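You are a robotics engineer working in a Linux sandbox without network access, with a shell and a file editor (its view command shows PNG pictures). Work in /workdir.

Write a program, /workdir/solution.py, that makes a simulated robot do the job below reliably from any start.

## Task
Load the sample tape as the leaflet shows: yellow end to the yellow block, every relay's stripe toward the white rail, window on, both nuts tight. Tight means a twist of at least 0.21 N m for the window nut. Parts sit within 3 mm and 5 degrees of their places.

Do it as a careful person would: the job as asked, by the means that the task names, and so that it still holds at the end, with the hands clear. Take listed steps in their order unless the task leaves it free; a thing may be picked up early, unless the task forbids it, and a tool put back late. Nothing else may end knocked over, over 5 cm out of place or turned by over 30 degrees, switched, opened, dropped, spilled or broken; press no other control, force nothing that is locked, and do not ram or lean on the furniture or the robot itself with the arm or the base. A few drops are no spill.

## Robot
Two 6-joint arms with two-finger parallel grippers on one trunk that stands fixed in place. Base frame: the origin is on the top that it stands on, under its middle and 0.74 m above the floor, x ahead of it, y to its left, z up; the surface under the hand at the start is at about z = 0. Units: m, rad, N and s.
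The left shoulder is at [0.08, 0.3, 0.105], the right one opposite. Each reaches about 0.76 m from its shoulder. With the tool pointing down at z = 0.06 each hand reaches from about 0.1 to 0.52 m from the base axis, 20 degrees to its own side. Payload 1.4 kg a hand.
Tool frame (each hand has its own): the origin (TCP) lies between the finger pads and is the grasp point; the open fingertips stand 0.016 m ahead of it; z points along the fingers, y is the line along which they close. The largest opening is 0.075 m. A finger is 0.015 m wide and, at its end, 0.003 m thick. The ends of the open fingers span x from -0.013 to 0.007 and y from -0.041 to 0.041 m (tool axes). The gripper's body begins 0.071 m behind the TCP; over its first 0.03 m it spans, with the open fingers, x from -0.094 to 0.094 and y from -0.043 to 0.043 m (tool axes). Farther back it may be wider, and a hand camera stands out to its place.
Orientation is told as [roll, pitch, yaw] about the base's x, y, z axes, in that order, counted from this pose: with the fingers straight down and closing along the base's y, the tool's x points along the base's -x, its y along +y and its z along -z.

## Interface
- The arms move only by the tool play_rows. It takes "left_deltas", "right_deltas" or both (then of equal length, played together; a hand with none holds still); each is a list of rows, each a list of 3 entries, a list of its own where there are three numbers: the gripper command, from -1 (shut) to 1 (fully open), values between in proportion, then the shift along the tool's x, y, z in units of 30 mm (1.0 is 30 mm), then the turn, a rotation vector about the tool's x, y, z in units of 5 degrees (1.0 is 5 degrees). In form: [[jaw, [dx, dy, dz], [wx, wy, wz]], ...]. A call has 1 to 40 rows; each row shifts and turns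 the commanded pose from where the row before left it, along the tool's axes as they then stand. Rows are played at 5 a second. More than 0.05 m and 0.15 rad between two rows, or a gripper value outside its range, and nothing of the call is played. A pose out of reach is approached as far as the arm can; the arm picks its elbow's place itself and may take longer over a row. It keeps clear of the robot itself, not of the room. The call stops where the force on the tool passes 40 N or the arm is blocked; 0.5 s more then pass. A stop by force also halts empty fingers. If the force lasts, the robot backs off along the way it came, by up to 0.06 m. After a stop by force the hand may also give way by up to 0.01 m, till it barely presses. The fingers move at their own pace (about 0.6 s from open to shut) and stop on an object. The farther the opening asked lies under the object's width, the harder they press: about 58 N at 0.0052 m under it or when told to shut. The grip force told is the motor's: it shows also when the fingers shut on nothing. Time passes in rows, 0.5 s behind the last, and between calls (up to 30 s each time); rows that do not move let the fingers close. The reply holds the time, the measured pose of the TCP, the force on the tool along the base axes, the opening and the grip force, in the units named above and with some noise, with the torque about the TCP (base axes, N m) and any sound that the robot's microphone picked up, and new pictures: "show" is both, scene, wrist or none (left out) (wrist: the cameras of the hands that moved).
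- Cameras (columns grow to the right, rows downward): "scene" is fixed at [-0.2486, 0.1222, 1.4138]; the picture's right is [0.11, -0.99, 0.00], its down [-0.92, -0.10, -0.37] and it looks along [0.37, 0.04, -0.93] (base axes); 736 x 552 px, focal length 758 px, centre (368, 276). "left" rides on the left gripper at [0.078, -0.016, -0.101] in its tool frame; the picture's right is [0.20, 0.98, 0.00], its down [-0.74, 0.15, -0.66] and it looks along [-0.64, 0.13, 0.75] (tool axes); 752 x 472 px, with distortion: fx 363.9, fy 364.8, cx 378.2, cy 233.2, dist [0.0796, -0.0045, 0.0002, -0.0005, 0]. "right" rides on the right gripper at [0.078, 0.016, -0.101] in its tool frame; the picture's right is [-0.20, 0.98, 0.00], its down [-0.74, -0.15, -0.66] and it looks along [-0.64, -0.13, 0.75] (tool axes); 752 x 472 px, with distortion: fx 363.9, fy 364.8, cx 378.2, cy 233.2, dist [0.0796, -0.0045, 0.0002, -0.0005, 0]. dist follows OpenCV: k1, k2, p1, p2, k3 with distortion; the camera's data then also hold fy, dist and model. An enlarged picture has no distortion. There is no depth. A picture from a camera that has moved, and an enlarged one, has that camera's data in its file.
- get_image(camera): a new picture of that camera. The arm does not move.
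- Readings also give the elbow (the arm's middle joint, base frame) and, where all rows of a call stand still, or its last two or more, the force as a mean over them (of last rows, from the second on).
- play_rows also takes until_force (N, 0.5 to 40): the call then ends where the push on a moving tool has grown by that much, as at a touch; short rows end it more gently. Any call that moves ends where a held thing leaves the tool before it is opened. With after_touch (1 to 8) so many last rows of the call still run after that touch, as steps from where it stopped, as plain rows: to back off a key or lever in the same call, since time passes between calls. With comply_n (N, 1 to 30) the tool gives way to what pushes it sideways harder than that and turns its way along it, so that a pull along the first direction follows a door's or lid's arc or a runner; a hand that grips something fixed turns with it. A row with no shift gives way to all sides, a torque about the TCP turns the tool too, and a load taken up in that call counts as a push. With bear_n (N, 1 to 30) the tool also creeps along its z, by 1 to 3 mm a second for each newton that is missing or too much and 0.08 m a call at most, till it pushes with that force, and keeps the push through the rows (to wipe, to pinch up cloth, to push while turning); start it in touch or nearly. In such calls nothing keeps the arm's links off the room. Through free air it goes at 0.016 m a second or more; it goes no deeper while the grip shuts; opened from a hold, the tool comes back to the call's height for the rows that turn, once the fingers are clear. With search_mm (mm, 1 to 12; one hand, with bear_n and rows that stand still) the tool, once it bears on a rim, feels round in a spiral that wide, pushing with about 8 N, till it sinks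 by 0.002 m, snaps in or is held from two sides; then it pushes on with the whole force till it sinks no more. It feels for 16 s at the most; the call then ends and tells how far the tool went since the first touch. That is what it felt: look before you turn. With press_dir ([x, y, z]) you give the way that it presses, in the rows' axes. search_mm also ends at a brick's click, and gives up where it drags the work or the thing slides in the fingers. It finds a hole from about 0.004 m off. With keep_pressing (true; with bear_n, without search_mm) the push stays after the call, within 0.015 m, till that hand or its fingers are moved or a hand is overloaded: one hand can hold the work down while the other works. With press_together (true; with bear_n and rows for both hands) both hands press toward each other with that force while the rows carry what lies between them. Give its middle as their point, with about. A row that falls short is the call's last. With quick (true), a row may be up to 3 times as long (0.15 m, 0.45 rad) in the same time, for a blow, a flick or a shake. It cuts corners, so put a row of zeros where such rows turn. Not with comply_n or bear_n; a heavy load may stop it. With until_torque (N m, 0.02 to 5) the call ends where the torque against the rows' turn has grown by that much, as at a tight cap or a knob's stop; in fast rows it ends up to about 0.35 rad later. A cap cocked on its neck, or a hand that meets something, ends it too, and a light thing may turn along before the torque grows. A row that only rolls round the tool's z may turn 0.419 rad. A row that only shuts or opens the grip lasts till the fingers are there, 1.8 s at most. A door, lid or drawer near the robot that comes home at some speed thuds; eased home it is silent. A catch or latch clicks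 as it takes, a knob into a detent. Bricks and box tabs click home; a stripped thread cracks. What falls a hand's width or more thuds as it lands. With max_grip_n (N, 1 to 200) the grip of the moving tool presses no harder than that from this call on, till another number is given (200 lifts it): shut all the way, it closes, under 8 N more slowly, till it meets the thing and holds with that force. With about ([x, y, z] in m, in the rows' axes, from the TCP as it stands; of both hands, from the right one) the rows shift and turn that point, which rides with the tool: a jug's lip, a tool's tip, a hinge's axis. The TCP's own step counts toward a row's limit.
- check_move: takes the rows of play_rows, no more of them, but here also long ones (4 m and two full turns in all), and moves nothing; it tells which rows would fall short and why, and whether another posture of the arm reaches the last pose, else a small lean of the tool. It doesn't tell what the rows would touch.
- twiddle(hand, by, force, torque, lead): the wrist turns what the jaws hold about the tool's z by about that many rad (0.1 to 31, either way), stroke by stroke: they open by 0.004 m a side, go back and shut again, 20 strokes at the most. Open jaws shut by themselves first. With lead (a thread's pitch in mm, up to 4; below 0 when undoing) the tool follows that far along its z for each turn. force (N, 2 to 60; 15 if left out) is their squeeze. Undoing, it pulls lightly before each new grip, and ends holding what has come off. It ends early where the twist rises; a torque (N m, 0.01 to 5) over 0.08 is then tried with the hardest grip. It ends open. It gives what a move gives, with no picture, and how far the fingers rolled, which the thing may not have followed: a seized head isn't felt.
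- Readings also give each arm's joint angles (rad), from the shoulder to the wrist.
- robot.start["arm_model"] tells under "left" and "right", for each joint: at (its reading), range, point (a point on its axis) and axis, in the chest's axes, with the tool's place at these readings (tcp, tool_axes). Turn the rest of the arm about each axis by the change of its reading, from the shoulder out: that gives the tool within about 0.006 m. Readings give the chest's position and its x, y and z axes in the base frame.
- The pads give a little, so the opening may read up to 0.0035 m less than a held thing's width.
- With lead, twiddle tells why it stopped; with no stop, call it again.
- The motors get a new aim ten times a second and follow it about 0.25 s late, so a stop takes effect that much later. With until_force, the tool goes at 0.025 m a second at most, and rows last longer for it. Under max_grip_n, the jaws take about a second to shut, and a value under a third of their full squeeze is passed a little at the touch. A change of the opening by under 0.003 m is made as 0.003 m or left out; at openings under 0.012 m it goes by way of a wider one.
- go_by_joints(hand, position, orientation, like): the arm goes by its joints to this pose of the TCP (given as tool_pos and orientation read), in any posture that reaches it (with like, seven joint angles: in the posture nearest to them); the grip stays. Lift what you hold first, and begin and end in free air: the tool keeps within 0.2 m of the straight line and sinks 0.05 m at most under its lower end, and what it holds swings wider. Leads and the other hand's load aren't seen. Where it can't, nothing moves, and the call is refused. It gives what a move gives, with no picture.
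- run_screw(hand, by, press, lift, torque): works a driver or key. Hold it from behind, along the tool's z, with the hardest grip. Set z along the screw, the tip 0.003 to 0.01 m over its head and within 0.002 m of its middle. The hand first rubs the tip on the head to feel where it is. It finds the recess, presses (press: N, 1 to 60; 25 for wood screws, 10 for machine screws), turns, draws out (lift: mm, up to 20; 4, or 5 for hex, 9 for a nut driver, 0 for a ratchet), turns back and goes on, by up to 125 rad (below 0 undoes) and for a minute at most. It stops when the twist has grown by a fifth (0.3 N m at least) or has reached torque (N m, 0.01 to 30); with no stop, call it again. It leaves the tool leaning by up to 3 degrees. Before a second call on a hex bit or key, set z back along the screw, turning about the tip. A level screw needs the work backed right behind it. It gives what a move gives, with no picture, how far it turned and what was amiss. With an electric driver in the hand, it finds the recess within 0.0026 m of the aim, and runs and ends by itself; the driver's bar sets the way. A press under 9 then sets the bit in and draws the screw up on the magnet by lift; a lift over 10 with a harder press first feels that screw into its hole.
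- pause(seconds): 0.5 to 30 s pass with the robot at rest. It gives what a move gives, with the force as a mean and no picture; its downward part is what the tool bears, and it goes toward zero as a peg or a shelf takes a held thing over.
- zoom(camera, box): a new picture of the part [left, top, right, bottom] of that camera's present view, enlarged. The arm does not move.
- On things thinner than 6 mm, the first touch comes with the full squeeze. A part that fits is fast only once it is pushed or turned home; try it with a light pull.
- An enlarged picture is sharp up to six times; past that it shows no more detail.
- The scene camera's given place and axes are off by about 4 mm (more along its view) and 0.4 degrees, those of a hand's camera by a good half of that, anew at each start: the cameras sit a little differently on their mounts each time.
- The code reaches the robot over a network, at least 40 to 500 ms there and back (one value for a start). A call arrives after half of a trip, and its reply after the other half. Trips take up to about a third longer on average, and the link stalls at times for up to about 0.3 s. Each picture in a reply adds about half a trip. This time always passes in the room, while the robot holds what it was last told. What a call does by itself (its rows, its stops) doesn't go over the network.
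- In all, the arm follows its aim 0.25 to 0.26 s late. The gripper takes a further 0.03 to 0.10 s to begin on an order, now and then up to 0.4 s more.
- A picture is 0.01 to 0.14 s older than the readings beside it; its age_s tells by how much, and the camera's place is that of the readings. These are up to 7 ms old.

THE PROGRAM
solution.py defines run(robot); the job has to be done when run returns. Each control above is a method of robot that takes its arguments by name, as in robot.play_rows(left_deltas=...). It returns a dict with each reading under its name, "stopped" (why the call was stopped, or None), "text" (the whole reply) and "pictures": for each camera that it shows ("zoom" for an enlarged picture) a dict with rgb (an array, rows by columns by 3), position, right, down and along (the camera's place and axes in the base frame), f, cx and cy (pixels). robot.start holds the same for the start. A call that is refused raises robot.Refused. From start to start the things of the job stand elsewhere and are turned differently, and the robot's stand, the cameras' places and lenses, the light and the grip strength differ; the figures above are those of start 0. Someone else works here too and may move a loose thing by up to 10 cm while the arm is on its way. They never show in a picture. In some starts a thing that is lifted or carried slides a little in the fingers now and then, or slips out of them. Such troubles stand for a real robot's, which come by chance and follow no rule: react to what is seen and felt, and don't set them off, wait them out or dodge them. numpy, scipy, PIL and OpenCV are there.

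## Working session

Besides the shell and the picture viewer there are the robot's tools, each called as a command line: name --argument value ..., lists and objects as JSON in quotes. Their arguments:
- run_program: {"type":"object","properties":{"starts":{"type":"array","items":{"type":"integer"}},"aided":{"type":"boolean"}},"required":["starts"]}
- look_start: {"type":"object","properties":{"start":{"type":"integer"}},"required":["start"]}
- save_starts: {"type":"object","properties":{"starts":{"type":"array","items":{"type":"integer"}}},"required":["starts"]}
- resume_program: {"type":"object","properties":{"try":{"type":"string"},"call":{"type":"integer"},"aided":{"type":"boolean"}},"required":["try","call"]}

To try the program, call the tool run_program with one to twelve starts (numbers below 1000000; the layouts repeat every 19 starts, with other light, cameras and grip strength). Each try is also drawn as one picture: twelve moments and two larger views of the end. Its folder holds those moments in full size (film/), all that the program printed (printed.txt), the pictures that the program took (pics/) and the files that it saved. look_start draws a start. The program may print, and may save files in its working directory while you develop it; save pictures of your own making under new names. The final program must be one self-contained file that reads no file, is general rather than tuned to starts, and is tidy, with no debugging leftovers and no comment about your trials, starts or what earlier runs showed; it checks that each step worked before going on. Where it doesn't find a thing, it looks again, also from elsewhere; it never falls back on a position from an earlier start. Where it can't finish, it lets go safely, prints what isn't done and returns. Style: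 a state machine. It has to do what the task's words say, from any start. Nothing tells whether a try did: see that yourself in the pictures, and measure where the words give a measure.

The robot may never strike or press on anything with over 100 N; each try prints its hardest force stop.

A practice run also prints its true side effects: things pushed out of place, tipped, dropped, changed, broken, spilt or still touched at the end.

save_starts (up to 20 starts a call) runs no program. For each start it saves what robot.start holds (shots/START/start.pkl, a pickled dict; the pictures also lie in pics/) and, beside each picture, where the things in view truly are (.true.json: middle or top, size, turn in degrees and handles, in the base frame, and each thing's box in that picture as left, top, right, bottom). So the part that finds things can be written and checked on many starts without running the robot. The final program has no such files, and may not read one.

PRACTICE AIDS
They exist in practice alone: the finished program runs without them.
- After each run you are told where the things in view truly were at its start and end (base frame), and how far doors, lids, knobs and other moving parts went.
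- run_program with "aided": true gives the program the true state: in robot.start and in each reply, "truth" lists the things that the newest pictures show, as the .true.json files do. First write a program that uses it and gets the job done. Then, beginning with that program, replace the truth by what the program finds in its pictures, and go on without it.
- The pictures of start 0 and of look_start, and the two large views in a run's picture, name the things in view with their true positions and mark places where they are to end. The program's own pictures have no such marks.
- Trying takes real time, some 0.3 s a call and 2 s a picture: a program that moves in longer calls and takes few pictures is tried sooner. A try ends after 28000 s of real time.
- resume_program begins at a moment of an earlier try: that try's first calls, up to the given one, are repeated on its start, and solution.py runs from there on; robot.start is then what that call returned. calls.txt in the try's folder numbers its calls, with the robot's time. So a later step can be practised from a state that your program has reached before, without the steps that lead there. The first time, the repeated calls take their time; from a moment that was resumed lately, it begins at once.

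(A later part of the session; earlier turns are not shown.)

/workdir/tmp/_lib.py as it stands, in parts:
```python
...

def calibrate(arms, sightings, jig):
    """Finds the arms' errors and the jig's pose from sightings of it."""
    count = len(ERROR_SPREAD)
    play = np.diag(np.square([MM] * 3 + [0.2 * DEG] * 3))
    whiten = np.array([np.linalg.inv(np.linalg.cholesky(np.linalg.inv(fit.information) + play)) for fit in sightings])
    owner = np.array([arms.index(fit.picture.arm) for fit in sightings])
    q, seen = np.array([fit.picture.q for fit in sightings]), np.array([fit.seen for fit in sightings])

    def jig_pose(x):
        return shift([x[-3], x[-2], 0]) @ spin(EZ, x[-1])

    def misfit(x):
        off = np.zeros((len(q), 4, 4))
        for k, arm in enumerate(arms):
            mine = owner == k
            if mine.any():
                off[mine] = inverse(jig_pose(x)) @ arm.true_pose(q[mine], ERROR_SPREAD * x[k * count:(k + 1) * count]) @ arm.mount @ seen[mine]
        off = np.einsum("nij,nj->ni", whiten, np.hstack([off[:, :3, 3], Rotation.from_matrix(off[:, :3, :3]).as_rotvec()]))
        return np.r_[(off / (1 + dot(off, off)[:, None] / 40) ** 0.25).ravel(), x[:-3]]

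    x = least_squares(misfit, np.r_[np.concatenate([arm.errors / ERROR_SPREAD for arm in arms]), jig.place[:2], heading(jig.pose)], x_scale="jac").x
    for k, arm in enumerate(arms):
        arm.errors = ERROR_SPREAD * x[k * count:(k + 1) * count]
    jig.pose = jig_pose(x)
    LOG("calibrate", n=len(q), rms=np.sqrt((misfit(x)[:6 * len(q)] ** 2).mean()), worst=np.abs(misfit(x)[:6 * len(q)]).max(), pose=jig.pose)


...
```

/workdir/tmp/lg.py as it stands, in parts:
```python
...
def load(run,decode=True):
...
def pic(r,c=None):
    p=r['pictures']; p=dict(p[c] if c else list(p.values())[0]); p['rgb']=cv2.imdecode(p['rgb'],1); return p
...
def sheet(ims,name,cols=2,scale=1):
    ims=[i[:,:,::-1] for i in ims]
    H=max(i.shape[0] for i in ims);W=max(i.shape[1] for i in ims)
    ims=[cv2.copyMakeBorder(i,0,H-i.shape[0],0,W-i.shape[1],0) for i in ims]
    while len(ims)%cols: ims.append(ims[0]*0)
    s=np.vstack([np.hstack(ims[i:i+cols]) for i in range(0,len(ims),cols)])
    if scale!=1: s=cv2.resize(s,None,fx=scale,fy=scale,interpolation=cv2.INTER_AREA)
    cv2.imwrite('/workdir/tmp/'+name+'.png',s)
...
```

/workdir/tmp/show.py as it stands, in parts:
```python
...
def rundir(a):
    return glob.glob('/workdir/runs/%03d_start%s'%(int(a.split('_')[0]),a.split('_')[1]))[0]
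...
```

run_program --starts '[30,31,32,33,34,35]' --aided false

```text
start 30: the program ran to its end; ended at 1434 s after 825 calls; force stops 0; side effects: none; picture: runs/023_start30/film.png
truly, at the start (base frame, m): tape jig middle [0.298, 0.231, 0.029], turned -86.0 degrees; carrier strip middle [0.202, 0.545, 0.017], turned 166.0 degrees; relay middle [0.196, 0.347, 0.009], turned -27.0 degrees; relay middle [0.176, -0.145, 0.008], turned -8.0 degrees; relay middle [0.27, -0.032, 0.017], turned 19.0 degrees; relay middle [0.265, -0.172, 0.017], turned -8.0 degrees; relay middle [0.151, 0.135, 0.009], turned -94.0 degrees; relay middle [0.34, -0.042, 0.017], turned -98.0 degrees; relay middle [0.337, -0.108, 0.017], turned -170.0 degrees; relay middle [0.385, -0.254, 0.009], turned -32.0 degrees; jig window middle [0.39, 0.587, 0.021], turned 89.0 degrees; window nut middle [0.533, -0.05, 0.009], turned 96.0 degrees; window nut middle [0.534, -0.104, 0.009], turned 24.0 degrees; leaflet middle [0.598, 0.235, 0.133], turned -90.0 degrees; relay kit board middle [0.328, -0.075, 0.004], turned -92.0 degrees; window kit board middle [0.347, 0.555, 0.004], turned -92.0 degrees
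truly, at the end (base frame, m): tape jig middle [0.298, 0.231, 0.029], turned -86.0 degrees; carrier strip middle [0.299, 0.231, 0.027], turned -86.0 degrees; relay middle [0.293, 0.315, 0.027], turned -86.0 degrees; relay middle [0.301, 0.195, 0.027], turned -85.0 degrees; relay middle [0.297, 0.267, 0.027], turned -86.0 degrees; relay middle [0.302, 0.171, 0.027], turned -86.0 degrees; relay middle [0.294, 0.291, 0.027], turned -86.0 degrees; relay middle [0.298, 0.243, 0.027], turned -87.0 degrees; relay middle [0.299, 0.219, 0.027], turned -87.0 degrees; relay middle [0.305, 0.147, 0.027], turned -85.0 degrees; jig window middle [0.298, 0.23, 0.05], turned 94.0 degrees; window nut middle [0.29, 0.352, 0.051], turned -155.0 degrees; window nut middle [0.307, 0.109, 0.051], turned 60.0 degrees; window kit board middle [0.347, 0.555, 0.004], turned -92.0 degrees; leaflet middle [0.598, 0.235, 0.133], turned -90.0 degrees; relay kit board middle [0.328, -0.075, 0.004], turned -92.0 degrees
Trying again after this: relay 5 does not go into its place
The tape is loaded, the window is on and both nuts are tight.

start 31: the program ran to its end; ended at 1081 s after 712 calls; force stops 0; side effects: none; picture: runs/023_start31/film.png
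truly, at the start (base frame, m): tape jig middle [0.319, 0.144, 0.029], turned -91.0 degrees; carrier strip middle [0.239, 0.466, 0.019], turned -13.0 degrees; relay middle [0.238, -0.133, 0.017], turned -53.0 degrees; relay middle [0.412, -0.315, 0.017], turned -164.0 degrees; relay middle [0.285, -0.279, 0.017], turned -6.0 degrees; relay middle [0.421, 0.016, 0.009], turned 169.0 degrees; relay middle [0.355, -0.147, 0.017], turned -96.0 degrees; relay middle [0.355, -0.213, 0.017], turned -168.0 degrees; relay middle [0.623, -0.185, 0.009], turned 149.0 degrees; jig window middle [0.434, 0.331, 0.021], turned -85.0 degrees; window nut middle [0.532, -0.169, 0.009], turned -69.0 degrees; window nut middle [0.178, -0.149, 0.009], turned -4.0 degrees; relay kit board middle [0.345, -0.18, 0.004], turned -90.0 degrees; window kit board middle [0.346, 0.448, 0.004], turned -90.0 degrees; leaflet middle [0.598, 0.165, 0.133], turned -87.0 degrees; anti-static t-shirt middle [0.602, 0.573, 0.044], its own corners (two of the hem, then the upper outer ends) [[0.508, 0.564, 0.004], [0.613, 0.592, 0.002], [0.521, 0.443, 0.012], [0.532, 0.632, 0.001]], the middle of its top edge [0.712, 0.54, 0.005], 12% lying open
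truly, at the end (base frame, m): tape jig middle [0.319, 0.144, 0.029], turned -91.0 degrees; carrier strip middle [0.319, 0.144, 0.027], turned -91.0 degrees; relay middle [0.316, 0.059, 0.027], turned -91.0 degrees; relay middle [0.317, 0.107, 0.027], turned -92.0 degrees; relay middle [0.318, 0.083, 0.027], turned -91.0 degrees; jig window middle [0.319, 0.143, 0.05], turned -92.0 degrees; window nut middle [0.316, 0.022, 0.051], turned -53.0 degrees; window nut middle [0.322, 0.266, 0.051], turned 42.0 degrees; window kit board middle [0.346, 0.448, 0.004], turned -90.0 degrees; relay kit board middle [0.345, -0.18, 0.004], turned -90.0 degrees; leaflet middle [0.598, 0.165, 0.133], turned -87.0 degrees; anti-static t-shirt middle [0.602, 0.573, 0.044], its own corners (two of the hem, then the upper outer ends) [[0.508, 0.564, 0.004], [0.613, 0.592, 0.002], [0.521, 0.443, 0.012], [0.532, 0.632, 0.001]], the middle of its top edge [0.712, 0.54, 0.005], 12% lying open
truly, parts that move: heat sealer arm turns from 0 (shut) to 22 (open) degrees: -0 at the start, -0 to -0 on the way, -0 at the end
The tape is loaded, the window is on and both nuts are tight.

start 32: the program ran to its end; ended at 1267 s after 868 calls; force stops 0; side effects: none; picture: runs/023_start32/film.png
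truly, at the start (base frame, m): tape jig middle [0.253, 0.227, 0.029], turned -79.0 degrees; carrier strip middle [0.206, 0.492, 0.019], turned 174.0 degrees; relay middle [0.385, 0.114, 0.009], turned -62.0 degrees; relay middle [0.465, 0.04, 0.017], turned -22.0 degrees; relay middle [0.537, -0.189, 0.009], turned -94.0 degrees; relay middle [0.285, -0.179, 0.017], turned -6.0 degrees; relay middle [0.099, 0.072, 0.009], turned 83.0 degrees; relay middle [0.355, -0.047, 0.017], turned -96.0 degrees; relay middle [0.355, -0.113, 0.017], turned -168.0 degrees; relay middle [0.528, -0.065, 0.009], turned -26.0 degrees; jig window middle [0.282, 0.564, 0.021], turned -12.0 degrees; window nut middle [0.382, -0.188, 0.017], turned -54.0 degrees; window nut middle [0.256, -0.07, 0.017], turned 115.0 degrees; leaflet middle [0.604, 0.261, 0.133], turned -91.0 degrees; relay kit board middle [0.345, -0.08, 0.004], turned -90.0 degrees; window kit board middle [0.339, 0.552, 0.004], turned -98.0 degrees
truly, at the end (base frame, m): tape jig middle [0.253, 0.227, 0.029], turned -79.0 degrees; carrier strip middle [0.253, 0.227, 0.027], turned -79.0 degrees; relay middle [0.238, 0.31, 0.027], turned -79.0 degrees; relay middle [0.246, 0.262, 0.027], turned -81.0 degrees; relay middle [0.269, 0.144, 0.027], turned -79.0 degrees; relay middle [0.264, 0.169, 0.027], turned -79.0 degrees; relay middle [0.241, 0.286, 0.027], turned -79.0 degrees; relay middle [0.251, 0.239, 0.027], turned -78.0 degrees; relay middle [0.255, 0.216, 0.027], turned -79.0 degrees; relay middle [0.26, 0.192, 0.027], turned -79.0 degrees; jig window middle [0.253, 0.228, 0.05], turned -79.0 degrees; window nut middle [0.276, 0.107, 0.051], turned -148.0 degrees; window nut middle [0.23, 0.346, 0.051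], turned 131.0 degrees; window kit board middle [0.339, 0.552, 0.004], turned -98.0 degrees; leaflet middle [0.604, 0.261, 0.133], turned -91.0 degrees; relay kit board middle [0.345, -0.08, 0.004], turned -90.0 degrees
Trying again after this: left arm: out of reach
Trying again after this: relay 5 does not go into its place
The tape is loaded, the window is on and both nuts are tight.

start 33: the program ran to its end; ended at 1390 s after 771 calls; force stops 0; side effects: none; picture: runs/023_start33/film.png
truly, at the start (base frame, m): tape jig middle [0.292, 0.14, 0.029], turned -86.0 degrees; carrier strip middle [0.281, 0.497, 0.019], turned 98.0 degrees; relay middle [0.271, -0.046, 0.017], turned 169.0 degrees; relay middle [0.405, -0.34, 0.009], turned -71.0 degrees; relay middle [0.412, -0.173, 0.017], turned -96.0 degrees; relay middle [0.285, -0.279, 0.017], turned -6.0 degrees; relay middle [0.174, 0.052, 0.009], turned 68.0 degrees; relay middle [0.355, -0.147, 0.017], turned -96.0 degrees; relay middle [0.355, -0.213, 0.017], turned -168.0 degrees; relay middle [0.312, -0.422, 0.009], turned -105.0 degrees; jig window middle [0.385, 0.44, 0.021], turned -90.0 degrees; window nut middle [0.549, -0.269, 0.009], turned 11.0 degrees; window nut middle [0.472, -0.159, 0.017], turned -5.0 degrees; relay kit board middle [0.345, -0.18, 0.004], turned -90.0 degrees; window kit board middle [0.345, 0.44, 0.004], turned -90.0 degrees; leaflet middle [0.609, 0.169, 0.133], turned -92.0 degrees
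truly, at the end (base frame, m): tape jig middle [0.292, 0.14, 0.029], turned -86.0 degrees; carrier strip middle [0.292, 0.14, 0.027], turned -86.0 degrees; relay middle [0.296, 0.081, 0.027], turned -87.0 degrees; relay middle [0.294, 0.105, 0.027], turned -87.0 degrees; relay middle [0.293, 0.128, 0.027], turned -88.0 degrees; relay middle [0.298, 0.056, 0.027], turned -87.0 degrees; jig window middle [0.292, 0.141, 0.05], turned -86.0 degrees; window nut middle [0.3, 0.018, 0.051], turned -120.0 degrees; window kit board middle [0.345, 0.44, 0.004], turned -90.0 degrees; relay kit board middle [0.345, -0.18, 0.004], turned -90.0 degrees; anti-static t-shirt middle [0.602, 0.573, 0.044], its own corners (two of the hem, then the upper outer ends) [[0.508, 0.564, 0.004], [0.613, 0.592, 0.002], [0.521, 0.443, 0.012], [0.532, 0.632, 0.001]], the middle of its top edge [0.712, 0.54, 0.005], 12% lying open; leaflet middle [0.609, 0.169, 0.133], turned -92.0 degrees
truly, parts that move: heat sealer arm turns from 0 (shut) to 22 (open) degrees: -0 at the start, -0 to -0 on the way, -0 at the end
The tape is loaded, the window is on and both nuts are tight.

start 34: the program ran to its end; ended at 1345 s after 770 calls; force stops 0; side effects: none; picture: runs/023_start34/film.png
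truly, at the start (base frame, m): tape jig middle [0.273, 0.023, 0.029], turned -88.0 degrees; carrier strip middle [0.239, 0.399, 0.019], turned 146.0 degrees; relay middle [0.378, -0.122, 0.008], turned 81.0 degrees; relay middle [0.416, -0.332, 0.017], turned 112.0 degrees; relay middle [0.492, -0.336, 0.009], turned -53.0 degrees; relay middle [0.285, -0.379, 0.017], turned -6.0 degrees; relay middle [0.38, 0.134, 0.009], turned 87.0 degrees; relay middle [0.355, -0.247, 0.017], turned -96.0 degrees; relay middle [0.355, -0.313, 0.017], turned -168.0 degrees; relay middle [0.146, -0.438, 0.009], turned -85.0 degrees; jig window middle [0.415, 0.424, 0.021], turned 100.0 degrees; window nut middle [0.325, -0.444, 0.009], turned -175.0 degrees; window nut middle [0.223, -0.314, 0.017], turned 17.0 degrees; relay kit board middle [0.345, -0.28, 0.004], turned -90.0 degrees; window kit board middle [0.347, 0.362, 0.004], turned -88.0 degrees; anti-static t-shirt middle [0.602, 0.473, 0.044], its own corners (two of the hem, then the upper outer ends) [[0.508, 0.464, 0.004], [0.613, 0.492, 0.002], [0.521, 0.343, 0.012], [0.532, 0.532, 0.001]], the middle of its top edge [0.712, 0.44, 0.005], 12% lying open
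truly, at the end (base frame, m): tape jig middle [0.273, 0.023, 0.029], turned -88.0 degrees; carrier strip middle [0.273, 0.024, 0.027], turned -88.0 degrees; relay middle [0.271, 0.084, 0.027], turned -88.0 degrees; relay middle [0.274, 0.012, 0.027], turned -90.0 degrees; relay middle [0.275, -0.037, 0.027], turned -88.0 degrees; relay middle [0.274, -0.012, 0.027], turned -89.0 degrees; relay middle [0.271, 0.107, 0.027], turned -88.0 degrees; relay middle [0.272, 0.06, 0.027], turned -88.0 degrees; relay middle [0.272, 0.035, 0.027], turned -89.0 degrees; relay middle [0.276, -0.061, 0.027], turned -89.0 degrees; jig window middle [0.273, 0.023, 0.05], turned 91.0 degrees; window nut middle [0.276, -0.099, 0.051], turned -127.0 degrees; window nut middle [0.269, 0.145, 0.051], turned 63.0 degrees; window kit board middle [0.347, 0.362, 0.004], turned -88.0 degrees; relay kit board middle [0.345, -0.28, 0.004], turned -90.0 degrees; anti-static t-shirt middle [0.602, 0.473, 0.044], its own corners (two of the hem, then the upper outer ends) [[0.508, 0.464, 0.004], [0.613, 0.492, 0.002], [0.521, 0.343, 0.012], [0.532, 0.532, 0.001]], the middle of its top edge [0.712, 0.44, 0.005], 12% lying open
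truly, parts that move: heat sealer arm turns from 0 (shut) to 22 (open) degrees: -0 at the start, -0 to -0 on the way, -0 at the end
The tape is loaded, the window is on and both nuts are tight.

start 35: the program ran to its end; ended at 1544 s after 844 calls; force stops 0; side effects: none; picture: runs/023_start35/film.png
truly, at the start (base frame, m): tape jig middle [0.276, 0.081, 0.029], turned -91.0 degrees; carrier strip middle [0.26, 0.42, 0.019], turned -97.0 degrees; relay middle [0.243, -0.232, 0.017], turned -38.0 degrees; relay middle [0.268, -0.445, 0.009], turned 114.0 degrees; relay middle [0.285, -0.329, 0.017], turned -6.0 degrees; relay middle [0.432, -0.11, 0.017], turned -136.0 degrees; relay middle [0.355, -0.197, 0.017], turned -96.0 degrees; relay middle [0.355, -0.263, 0.017], turned -168.0 degrees; relay middle [0.346, -0.357, 0.017], turned -5.0 degrees; jig window middle [0.386, 0.284, 0.021], turned -93.0 degrees; window nut middle [0.523, -0.201, 0.009], turned 5.0 degrees; window nut middle [0.165, -0.184, 0.009], turned 117.0 degrees; relay kit board middle [0.345, -0.23, 0.004], turned -90.0 degrees; window kit board middle [0.343, 0.402, 0.004], turned -92.0 degrees; leaflet middle [0.601, 0.081, 0.133], turned -91.0 degrees; folded t-shirt middle [0.35, -0.334, -0.173], turned -89.0 degrees
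truly, at the end (base frame, m): tape jig middle [0.276, 0.081, 0.029], turned -91.0 degrees; carrier strip middle [0.276, 0.08, 0.027], turned -90.0 degrees; relay middle [0.276, -0.004, 0.027], turned -90.0 degrees; relay middle [0.277, 0.044, 0.027], turned -90.0 degrees; relay middle [0.276, 0.02, 0.027], turned -91.0 degrees; jig window middle [0.276, 0.08, 0.05], turned -90.0 degrees; window nut middle [0.275, -0.041, 0.051], turned -8.0 degrees; window kit board middle [0.343, 0.402, 0.004], turned -92.0 degrees; relay kit board middle [0.345, -0.23, 0.004], turned -90.0 degrees; anti-static t-shirt middle [0.602, 0.523, 0.044], its own corners (two of the hem, then the upper outer ends) [[0.508, 0.514, 0.004], [0.613, 0.542, 0.002], [0.521, 0.393, 0.012], [0.532, 0.582, 0.001]], the middle of its top edge [0.712, 0.49, 0.005], 12% lying open
truly, parts that move: heat sealer arm turns from 0 (shut) to 22 (open) degrees: -0 at the start, -0 to -0 on the way, -0 at the end
The tape is loaded, the window is on and both nuts are tight.
```

```bash
cd /workdir/tmp; cat > fin.py <<'EOF'
"""last hand pictures of runs, and nut twist summary. python fin.py 23_30 23_31 ..."""
from show import *
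ims=[]
for a in sys.argv[1:]:
    last=[];pulls=[];tr=[];n=0;chk=[]
    for nm,kw,r in load(rundir(a)):
        if nm=='zoom': last=(last+[r])[-2:]
        if nm=='note' and kw['what']=='pull': pulls.append(round(float(np.convolve([0]+kw['twists'],[.5,.5]).max()),2))
        if nm=='note' and kw['what']=='trouble': tr.append('%d:%s'%(kw['call'],kw['text'][:40]))
        if nm=='note' and kw['what']=='calibrate': cal='rms %.1f worst %.1f n %d'%(kw['rms'],kw['worst'],kw['n'])
    im=(255*(pic(last[0])['rgb']/255.)**.7).astype(np.uint8); cv2.putText(im,a,(5,25),0,.9,(255,0,0),2); ims.append(im)
    print(a,cal,'pulls',pulls,tr)
sheet(ims,'a',3,.68)
EOF
python fin.py 23_30 23_31 23_32 23_33 23_34 23_35
```

```text
23_30 rms 1.4 worst 7.1 n 25 pulls [0.48, 0.47] ['333:relay 5 does not go into its place']
23_31 rms 1.1 worst 6.1 n 24 pulls [0.51, 0.47] []
23_32 rms 0.9 worst 2.5 n 21 pulls [0.44, 0.48, 0.47] ['151:left arm: out of reach', '310:relay 5 does not go into its place']
23_33 rms 1.1 worst 6.4 n 25 pulls [0.41, 0.49, 0.51] []
23_34 rms 0.9 worst 3.1 n 24 pulls [0.41, 0.43, 0.46, 0.45, 0.47] []
23_35 rms 1.1 worst 3.4 n 25 pulls [0.51, 0.45] []
```

View /workdir/tmp/a.png

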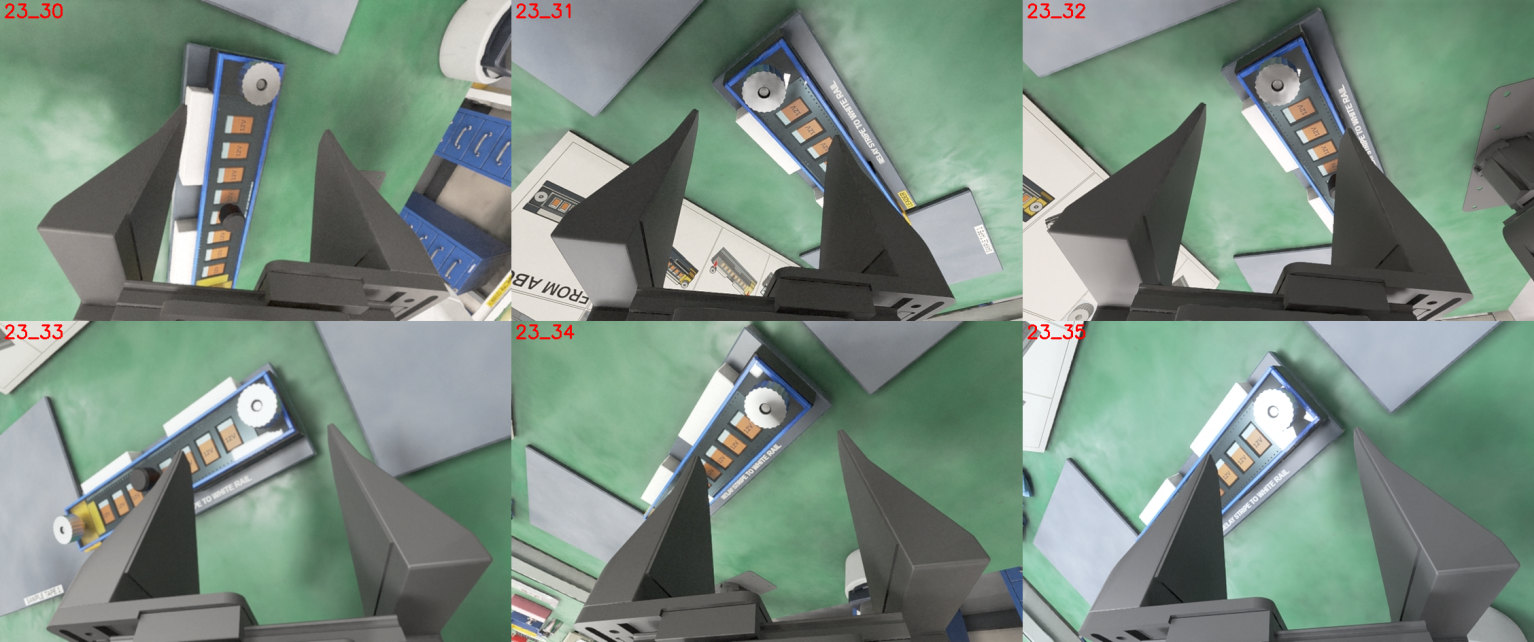

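```bash
cd /workdir/tmp; cat > fin2.py <<'EOF'
"""picture of the loaded strip (last strip check) and of the first nut check"""
from show import *
ims=[]
for a in sys.argv[1:]:
    last=None;keep={}
    for nm,kw,r in load(rundir(a)):
        if nm=='zoom': last=r
        if nm=='note' and kw['what']=='fit' and kw.get('step')=='check' and kw['kind']=='STRIP': keep['s']=last
    im=(255*(pic(keep['s'])['rgb']/255.)**.7).astype(np.uint8); cv2.putText(im,a,(5,25),0,.9,(255,0,0),2); ims.append(im)
sheet(ims,'a',3,.68)
EOF
python fin2.py 23_31 23_33 23_35; python show.py 23_30 300 335; python show.py 23_32 145 155;  python show.py 23_32 275 312
```

```text
300 508s  RELAY (282 225 50 y-84 t0) score=0.84 held off[-2.6 -0.3 -9.9|-0.2 -1.4 -0.0]
300 508s  FILLED_JIG (280 236 -0 y-84 t1) score=0.71 site off[1.5 -1.1 0.6|-0.3 -0.4 -0.6]
300 508s  STRIP (280 236 16 y-85 t1) score=0.83 pockets off[0.0 -0.1 16.0|-0.0 -0.0 -0.1]
300 508s miss off[-0.5 -0.5 25.0|0.0 0.4 0.6]
300 508s step off[0.5 -0.4 -4.0|0.0 0.0 -0.5] push=1.10
301 509s step off[-0.2 0.3 -1.9|0.0 0.0 -0.4] push=0.90
302 510s step off[-0.6 0.3 -0.6|0.0 0.0 -0.2] push=0.50
302 510s step off[-0.6 0.2 -8.3|0.0 0.0 -0.2] push=0.50
303 511s step off[-0.6 0.3 -8.1|0.0 0.0 -0.2] push=7.10
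303 511s rub radius=0.00
304 515s step off[-1.5 0.3 -7.6|0.0 0.0 0.4] push=6.20
304 515s rub radius=0.01
305 518s step off[-1.8 1.2 -7.5|0.0 0.0 0.4] push=8.40
305 518s rub radius=0.01
306 522s step off[-2.2 1.4 -7.7|0.0 0.0 0.6] push=7.10
307 522s  RELAY (284 223 47 y-85 t1) score=0.86 held off[-2.5 -0.2 -10.2|-0.1 -1.4 -0.0]
307 522s  FILLED_JIG (280 238 -1 y-84 t1) score=0.68 site off[-0.2 -0.3 -0.3|-0.4 0.1 0.0]
307 522s  STRIP (280 238 15 y-84 t1) score=0.78 pockets off[0.0 -0.1 16.1|-0.0 -0.0 -0.1]
307 522s miss off[2.9 1.0 22.0|1.0 -0.8 -1.1]
307 522s range above=0.00 distance=0.14 was=0.14
309 525s step off[-4.0 0.2 -11.1|0.0 0.0 0.5] push=0.40
310 526s step off[1.5 -0.7 -2.5|0.0 0.0 -0.0] push=0.90
311 527s step off[0.0 -0.2 -2.3|0.0 0.0 0.0] push=1.20
312 528s step off[-1.1 0.3 -0.9|0.0 0.0 -0.1] push=0.50
313 528s  RELAY (284 226 50 y-84 t0) score=0.83 held off[-2.5 -0.2 -10.1|0.0 -1.4 -0.0]
313 528s  FILLED_JIG (280 237 -1 y-84 t0) score=0.70 site off[0.5 -0.3 -0.0|-0.0 -0.0 -0.1]
313 528s  STRIP (280 237 15 y-84 t0) score=0.83 pockets off[0.0 -0.0 16.1|-0.1 -0.1 -0.2]
313 528s miss off[-0.5 3.6 23.2|0.1 -0.5 0.2]
313 528s step off[-3.5 -0.9 -2.2|0.0 0.0 -0.2] push=0.50
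314 529s step off[0.1 -0.6 1.6|0.0 0.0 -0.0] push=0.50
314 529s step off[0.1 -0.5 -6.1|0.0 0.0 -0.0] push=0.50
315 530s step off[0.2 -0.3 -5.3|0.0 0.0 0.0] push=3.60
315 530s rub radius=0.00
316 534s step off[0.3 -1.3 -4.8|0.0 0.0 -0.1] push=4.10
316 534s rub radius=0.01
317 537s step off[0.3 -1.1 -5.1|0.0 0.0 -0.1] push=4.20
317 537s rub radius=0.01
318 541s step off[0.8 -1.1 -5.2|0.0 0.0 -0.2] push=5.60
319 541s  RELAY (280 226 45 y-84 t1) score=0.86 held off[-2.6 -0.2 -9.9|-0.1 -1.4 -0.0]
319 541s  FILLED_JIG (280 237 -1 y-84 t0) score=0.61 site off[0.4 -0.6 0.0|0.0 -0.0 0.1]
319 541s  STRIP (280 237 15 y-84 t0) score=0.74 pockets off[0.1 -0.1 16.1|-0.1 -0.1 -0.1]
319 541s miss off[-1.2 -0.3 18.4|0.1 0.8 -0.1]
319 541s range above=-0.00 distance=0.13 was=0.14
321 543s step off[-4.5 -0.4 -8.5|0.0 0.0 0.2] push=1.20
322 545s step off[0.6 -1.4 -2.0|0.0 0.0 0.2] push=1.50
323 546s step off[0.5 -0.3 -0.6|0.0 0.0 0.2] push=-0.30
324 546s  RELAY (280 225 52 y-84 t1) score=0.86 held off[-2.7 -0.2 -9.8|-0.1 -1.4 -0.0]
324 546s  FILLED_JIG (280 236 -0 y-84 t0) score=0.69 site off[1.4 -1.2 0.4|-0.2 -0.4 -0.5]
324 546s  STRIP (280 236 16 y-84 t1) score=0.85 pockets off[0.0 -0.1 16.1|-0.1 -0.1 -0.1]
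324 546s miss off[-0.6 -2.2 26.7|0.1 0.8 0.4]
324 546s step off[2.2 -0.4 -5.7|0.0 0.0 -0.4] push=-0.30
325 547s step off[0.2 0.2 -5.3|0.0 0.0 -0.4] push=0.50
326 548s step off[-0.2 0.3 -4.1|0.0 0.0 -0.1] push=0.30
327 549s step off[-0.9 1.1 -3.0|0.0 0.0 0.0] push=1.00
328 550s step off[0.9 -0.2 -0.2|0.0 0.0 0.1] push=0.30
328 550s step off[0.8 -0.2 -7.9|0.0 0.0 0.1] push=0.30
329 551s step off[0.8 -0.8 -6.8|0.0 0.0 0.1] push=4.10
329 551s rub radius=0.00
330 554s step off[0.9 -0.6 -6.9|0.0 0.0 0.3] push=6.00
330 554s rub radius=0.01
331 558s step off[0.8 -0.7 -7.1|0.0 0.0 0.3] push=5.70
331 558s rub radius=0.01
332 562s step off[0.7 -0.3 -7.0|0.0 0.0 0.2] push=6.00
333 562s  RELAY (281 225 46 y-85 t1) score=0.83 held off[-2.5 -0.2 -10.1|-0.1 -1.4 -0.0]
333 562s  FILLED_JIG (280 238 -1 y-84 t0) score=0.62 site off[0.3 -0.5 0.0|-0.0 0.0 -0.1]
333 562s  STRIP (280 238 15 y-84 t0) score=0.79 pockets off[0.0 -0.1 16.1|-0.1 -0.1 -0.2]
333 562s miss off[0.5 -1.3 20.7|-0.2 -0.5 -0.5]
333 562s range above=0.00 distance=0.14 was=0.13
333 562s trouble relay 5 does not go into its place
333 562s  recover
333 562s  put_aside
334 564s  set_down
145 280s  check
147 282s  FILLED_JIG (244 224 -1 y-79 t0) score=0.75 wide
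147 282s  STRIP (244 224 15 y-79 t0) score=0.87 pockets off[-0.1 -0.1 16.0|-0.0 0.0 0.0]
148 282s  RELAY (229 308 29 y-79 t1) score=0.84 check off[-1.2 0.4 3.6|1.1 0.1 0.6] right_way=True
148 282s  choose
148 282s  inspect
150 285s  RELAY (89 70 11 y82 t1) score=0.81 inspect
150 285s  approach
150 285s plan left choice=(0, 1, 0) cost=0.54 rest=None
151 292s trouble left arm: out of reach
151 292s  recover
153 294s  choose
153 294s  inspect
275 441s step off[0.1 -0.1 -5.8|0.0 0.0 0.1] push=0.00
276 442s step off[-0.2 -0.1 -3.5|0.0 0.0 0.1] push=0.40
277 443s step off[0.2 -0.3 -0.5|0.0 0.0 0.0] push=0.80
278 443s  RELAY (247 213 51 y-79 t1) score=0.86 held off[-2.2 -0.1 -6.8|0.2 -0.9 -0.1]
278 443s  FILLED_JIG (244 224 -1 y-79 t1) score=0.77 site off[0.5 -0.8 -0.2|0.0 0.0 -0.2]
278 443s  STRIP (244 224 15 y-79 t1) score=0.85 pockets off[-0.0 0.0 15.9|-0.0 0.0 0.0]
278 443s miss off[-0.8 0.4 25.4|-0.1 -0.2 0.1]
278 443s step off[-0.4 -0.9 -4.4|0.0 0.0 -0.1] push=0.80
279 444s step off[-0.9 -0.1 -2.2|0.0 0.0 -0.2] push=1.20
280 445s step off[-0.6 -0.0 -1.0|0.0 0.0 -0.4] push=0.80
280 445s step off[-0.6 -0.0 -1.7|0.0 0.0 -0.4] push=0.80
281 446s step off[0.4 0.0 0.7|0.0 0.0 -0.1] push=0.80
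282 446s  RELAY (246 212 45 y-79 t1) score=0.80 held off[-2.2 -0.1 -7.0|0.2 -0.9 -0.1]
282 446s  FILLED_JIG (244 224 -1 y-79 t1) score=0.74 site off[0.7 -1.1 -0.2|0.0 0.0 -0.4]
282 446s  STRIP (244 224 15 y-79 t1) score=0.81 pockets off[-0.0 0.1 15.9|0.0 0.0 0.0]
282 446s miss off[-0.2 -0.1 19.7|-0.0 -0.2 0.3]
284 448s step off[-1.4 0.4 -8.6|0.0 0.0 -0.3] push=0.80
285 449s step off[0.0 -0.4 -3.8|0.0 0.0 0.0] push=1.30
286 450s step off[1.3 -0.4 -2.1|0.0 0.0 0.1] push=0.40
287 450s step off[-0.0 0.0 -1.8|0.0 0.0 0.0] push=-0.10
288 451s step off[-1.0 -0.1 0.2|0.0 0.0 0.1] push=0.10
289 451s  RELAY (248 212 50 y-80 t0) score=0.86 held off[-2.2 -0.1 -6.9|0.1 -0.9 -0.1]
289 451s  FILLED_JIG (244 224 -1 y-79 t1) score=0.74 site off[0.2 -0.5 -0.1|0.0 0.0 -0.2]
289 451s  STRIP (244 224 15 y-79 t1) score=0.84 pockets off[0.0 0.1 15.9|0.0 0.0 -0.0]
289 451s miss off[0.7 0.4 24.2|0.1 -0.1 -0.2]
289 451s step off[-0.6 0.6 -3.2|0.0 0.0 0.2] push=0.10
290 452s step off[2.0 -0.2 -0.2|0.0 0.0 0.3] push=0.40
291 453s step off[0.2 -0.2 0.7|0.0 0.0 0.0] push=-0.20
291 453s step off[0.2 -0.2 0.5|0.0 0.0 0.0] push=-0.20
292 453s  RELAY (247 213 46 y-79 t1) score=0.79 held off[-2.1 -0.1 -7.0|0.1 -0.9 -0.1]
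292 453s  FILLED_JIG (244 225 -1 y-79 t1) score=0.73 site off[-0.1 -0.4 -0.2|0.0 0.0 -0.1]
292 453s  STRIP (245 225 15 y-79 t1) score=0.82 pockets off[-0.0 0.1 15.9|0.1 0.0 0.0]
292 453s miss off[0.1 -0.5 20.4|-0.2 0.1 -0.2]
294 456s step off[0.2 0.5 -9.0|0.0 0.0 0.0] push=1.30
295 456s step off[0.3 0.2 -5.5|0.0 0.0 0.0] push=0.30
296 457s step off[0.2 0.1 -2.9|0.0 0.0 0.0] push=1.50
297 458s step off[-1.2 0.6 -0.9|0.0 0.0 -0.1] push=0.00
298 458s  RELAY (248 212 51 y-79 t0) score=0.87 held off[-2.1 -0.2 -7.0|-0.0 -0.9 -0.2]
298 458s  FILLED_JIG (244 225 -1 y-79 t1) score=0.75 site off[-0.4 -0.3 -0.2|0.0 -0.0 0.0]
298 458s  STRIP (245 225 15 y-79 t1) score=0.86 pockets off[0.0 0.1 15.9|0.1 0.0 0.0]
298 458s miss off[1.1 1.0 25.5|0.0 -0.1 0.0]
298 458s step off[-1.2 0.9 -4.5|0.0 0.0 -0.0] push=0.00
299 459s step off[0.1 0.1 -2.2|0.0 0.0 -0.1] push=1.70
300 460s step off[0.0 -0.9 0.7|0.0 0.0 -0.1] push=0.50
300 460s step off[0.0 -0.9 0.5|0.0 0.0 -0.1] push=0.50
301 460s  RELAY (247 214 46 y-79 t1) score=0.83 held off[-2.1 -0.2 -7.0|-0.1 -0.9 -0.2]
301 460s  FILLED_JIG (244 225 -1 y-79 t1) score=0.72 site off[-0.2 -0.6 -0.2|0.0 0.0 -0.0]
301 460s  STRIP (244 225 15 y-79 t0) score=0.83 pockets off[0.0 0.2 15.8|0.1 -0.0 -0.0]
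301 460s miss off[-1.1 0.4 20.3|-0.0 0.1 0.1]
303 462s step off[-1.1 0.5 -9.6|0.0 0.0 0.1] push=1.20
304 463s step off[1.2 -1.0 -4.0|0.0 0.0 0.0] push=0.50
305 464s step off[-0.4 -0.3 -3.1|0.0 0.0 0.0] push=0.70
306 465s step off[0.0 -0.4 -1.0|0.0 0.0 0.0] push=0.40
307 465s  RELAY (247 213 51 y-79 t0) score=0.86 held off[-2.2 -0.2 -6.9|-0.1 -0.9 -0.2]
307 465s  FILLED_JIG (244 224 -1 y-79 t1) score=0.70 site off[0.3 -0.8 -0.1|0.0 0.0 -0.1]
307 465s  STRIP (244 224 15 y-79 t0) score=0.84 pockets off[0.0 0.2 15.8|0.1 -0.0 -0.0]
307 465s miss off[-0.9 0.4 25.3|0.1 0.1 0.1]
307 465s step off[-0.3 -1.0 -4.3|0.0 0.0 -0.1] push=0.40
308 466s step off[-0.5 -0.3 -2.3|0.0 0.0 -0.1] push=1.00
309 467s step off[-0.1 -0.4 -0.6|0.0 0.0 0.0] push=0.80
309 467s step off[-0.1 -0.4 -0.8|0.0 0.0 0.0] push=0.80
310 467s  RELAY (247 213 47 y-79 t0) score=0.81 held off[-2.2 -0.3 -6.9|-0.2 -0.9 -0.2]
310 467s  FILLED_JIG (244 224 -1 y-79 t1) score=0.72 site off[0.6 -1.1 -0.1|0.0 0.0 -0.3]
310 467s  STRIP (244 224 15 y-80 t0) score=0.84 pockets off[0.0 0.1 15.9|0.1 -0.0 -0.1]
310 467s miss off[-0.6 0.6 21.6|0.1 0.0 0.2]
310 467s trouble relay 5 does not go into its place
310 467s  recover
310 467s  put_aside
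311 468s  set_down
```

View /workdir/tmp/a.png

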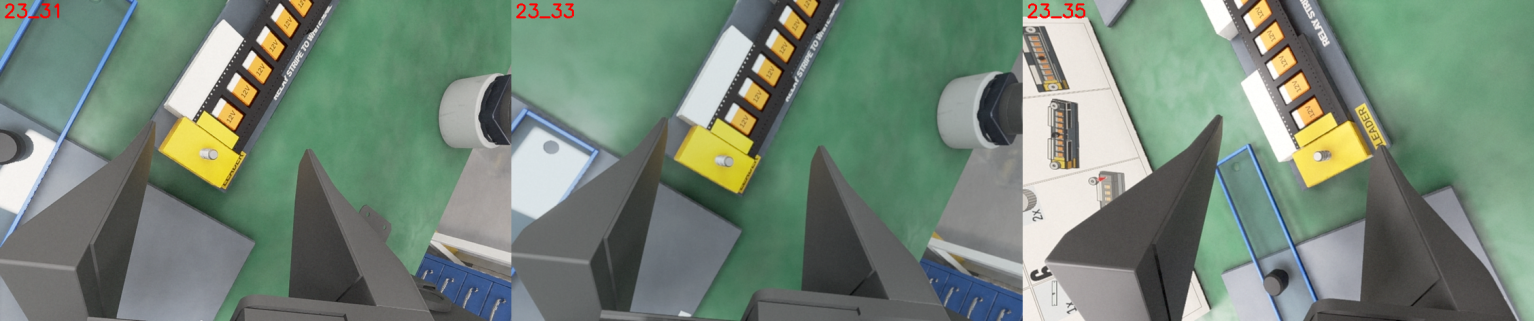

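```bash
cd /workdir/tmp; python show.py 23_30 262 286 | cut -c1-150; python show.py 23_32 255 273 | cut -c1-150; python - <<'EOF'
from show import *
import collections
for a in ['23_30','23_31','23_32','23_33','23_34','23_35']:
    out=[];st=None
    for nm,kw,r in load(rundir(a)):
        if nm=='note' and kw['what']=='state': st=kw['name']
        if nm=='note' and kw['what']=='fit' and kw.get('step')=='held' and st=='grasp': out.append('%s%d:%.0f'%(kw['kind'][0],kw['call'],kw['off'][2]*1000))
    print(a,' '.join(out))
EOF
```

```text
262 448s  RELAY (278 248 30 y-86 t1) score=0.82 check off[1.1 -0.6 3.5|-0.3 -0.0 -1.2] right_way=True
262 448s  choose
262 448s  inspect
265 456s  RELAY (329 -97 15 y-168 t0) score=0.79 inspect
265 456s  approach
265 456s plan left choice=(0, 1, 23) cost=0.37 rest=None
268 466s  RELAY (329 -101 21 y-168 t1) score=0.76 approach
268 466s  grasp
270 469s step off[0.6 -2.9 -12.8|0.0 0.0 0.1] push=-0.30
271 470s step off[-2.8 3.0 -8.2|0.0 0.0 0.1] push=0.40
272 472s step off[0.1 -1.1 10.0|0.0 0.0 0.2] push=-0.20
273 473s closed opening=15.1 width=15.0 off[-3.7 -0.3 -10.0|-0.2 -0.2 -0.2]
275 474s  RELAY (330 -99 50 y-168 t1) score=0.90 held off[-3.5 -0.1 -8.6|-0.4 -1.0 -0.1]
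275 474s  bring
277 478s  RELAY (332 227 83 y-85 t0) score=0.88 held off[-2.9 -0.1 -9.4|-0.2 -1.6 -0.1]
278 478s  FILLED_JIG (281 238 -1 y-84 t0) score=0.80 wide
278 478s  STRIP (281 238 15 y-84 t0) score=0.88 pockets off[-0.0 -0.0 15.9|-0.0 -0.0 0.0]
278 478s  insert
280 482s step off[-2.6 0.3 -9.8|0.0 0.0 0.3] push=2.00
281 483s step off[-0.2 -0.2 -3.7|0.0 0.0 0.3] push=0.60
282 484s step off[0.6 -0.6 -1.6|0.0 0.0 -0.0] push=0.10
283 485s step off[0.1 -0.3 -1.5|0.0 0.0 -0.0] push=-0.40
284 486s step off[-1.1 1.4 -0.8|0.0 0.0 -0.3] push=0.90
285 486s  RELAY (283 224 51 y-83 t0) score=0.82 held off[-2.6 -0.1 -9.8|-0.1 -1.5 -0.1]
285 486s  FILLED_JIG (280 237 -1 y-84 t0) score=0.71 site off[1.1 -0.4 -0.0|-0.0 -0.0 -0.0]
285 486s  STRIP (280 237 15 y-84 t0) score=0.79 pockets off[0.0 0.0 16.0|-0.0 -0.0 0.0]
285 486s miss off[0.4 0.9 25.6|0.1 -0.3 0.4]
285 486s step off[-0.9 0.3 -4.6|0.0 0.0 -0.4] push=0.90
286 488s step off[0.7 -0.9 0.2|0.0 0.0 -0.4] push=1.00
255 408s  FILLED_JIG (244 224 -0 y-80 t0) score=0.80 wide
255 408s  STRIP (244 224 16 y-80 t0) score=0.92 pockets off[-0.0 0.2 16.0|-0.0 0.1 0.1]
256 408s  RELAY (241 236 28 y-79 t1) score=0.87 check off[0.1 -0.7 1.7|1.2 0.8 1.1] right_way=True
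256 408s  choose
256 408s  inspect
259 416s  RELAY (341 -113 16 y-168 t1) score=0.76 inspect
259 416s  approach
259 416s plan left choice=(0, 1, 23) cost=0.54 rest=None
262 426s  RELAY (343 -118 18 y-168 t1) score=0.80 approach
262 426s  grasp
264 429s step off[-1.0 -3.0 -14.5|0.0 0.0 -0.2] push=-1.10
265 430s step off[-0.3 0.8 -6.7|0.0 0.0 0.1] push=0.30
266 431s step off[0.9 -0.8 4.3|0.0 0.0 0.2] push=1.20
267 432s closed opening=15.1 width=15.0 off[-3.0 0.8 -6.7|0.1 -0.1 -0.2]
269 433s  RELAY (342 -116 54 y-168 t1) score=0.91 held off[-2.6 -0.1 -6.4|0.0 -0.5 -0.1]
269 433s  bring
271 437s  RELAY (294 217 82 y-81 t1) score=0.90 held off[-2.4 -0.0 -6.6|0.2 -1.0 -0.1]
272 437s  FILLED_JIG (245 224 -1 y-79 t1) score=0.85 wide
272 437s  STRIP (245 225 15 y-79 t1) score=0.92 pockets off[-0.0 0.1 15.9|-0.0 0.1 0.0]
272 437s  insert
23_30 S89:-1 R124:-0 R142:-1 R173:-1 R208:-1 R241:-1 R275:-9 R351:-1 R388:1 R409:-0 R443:0 R461:-0 R495:-1 W533:-2 N574:1 N595:-0 N704:2 N723:-2
23_31 S90:-1 R126:0 R161:-1 R196:1 R230:2 R265:-0 R301:-1 R336:2 R362:-1 R396:-1 W434:-2 N473:-1 N587:-1 N606:-1
23_32 S89:0 R124:1 R165:-0 R201:0 R233:1 R269:-6 R328:-1 R361:-0 R393:-1 R412:-1 R447:-0 W496:-0 N534:-2 N750:-0 N769:-0
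23_33 S90:-1 R127:-0 R159:1 R192:-1 R224:-2 R270:-2 R302:-2 R339:-0 R375:-1 W413:-2 N451:0 N470:-0 N598:-1
23_34 S88:-1 R128:-1 R163:0 R181:0 R199:-1 R233:-1 R265:0 R298:1 R334:-0 R369:-3 R403:-1 W443:-2 N480:-1 N498:-1 N648:-1
23_35 S89:-2 R138:-3 R169:4 R210:-3 R229:-1 R247:-1 R280:0 R315:-1 R362:0 R395:2 R439:-3 R477:-0 R510:-0 W547:-1 N588:-1 N607:-1 N724:-0 N742:1
```

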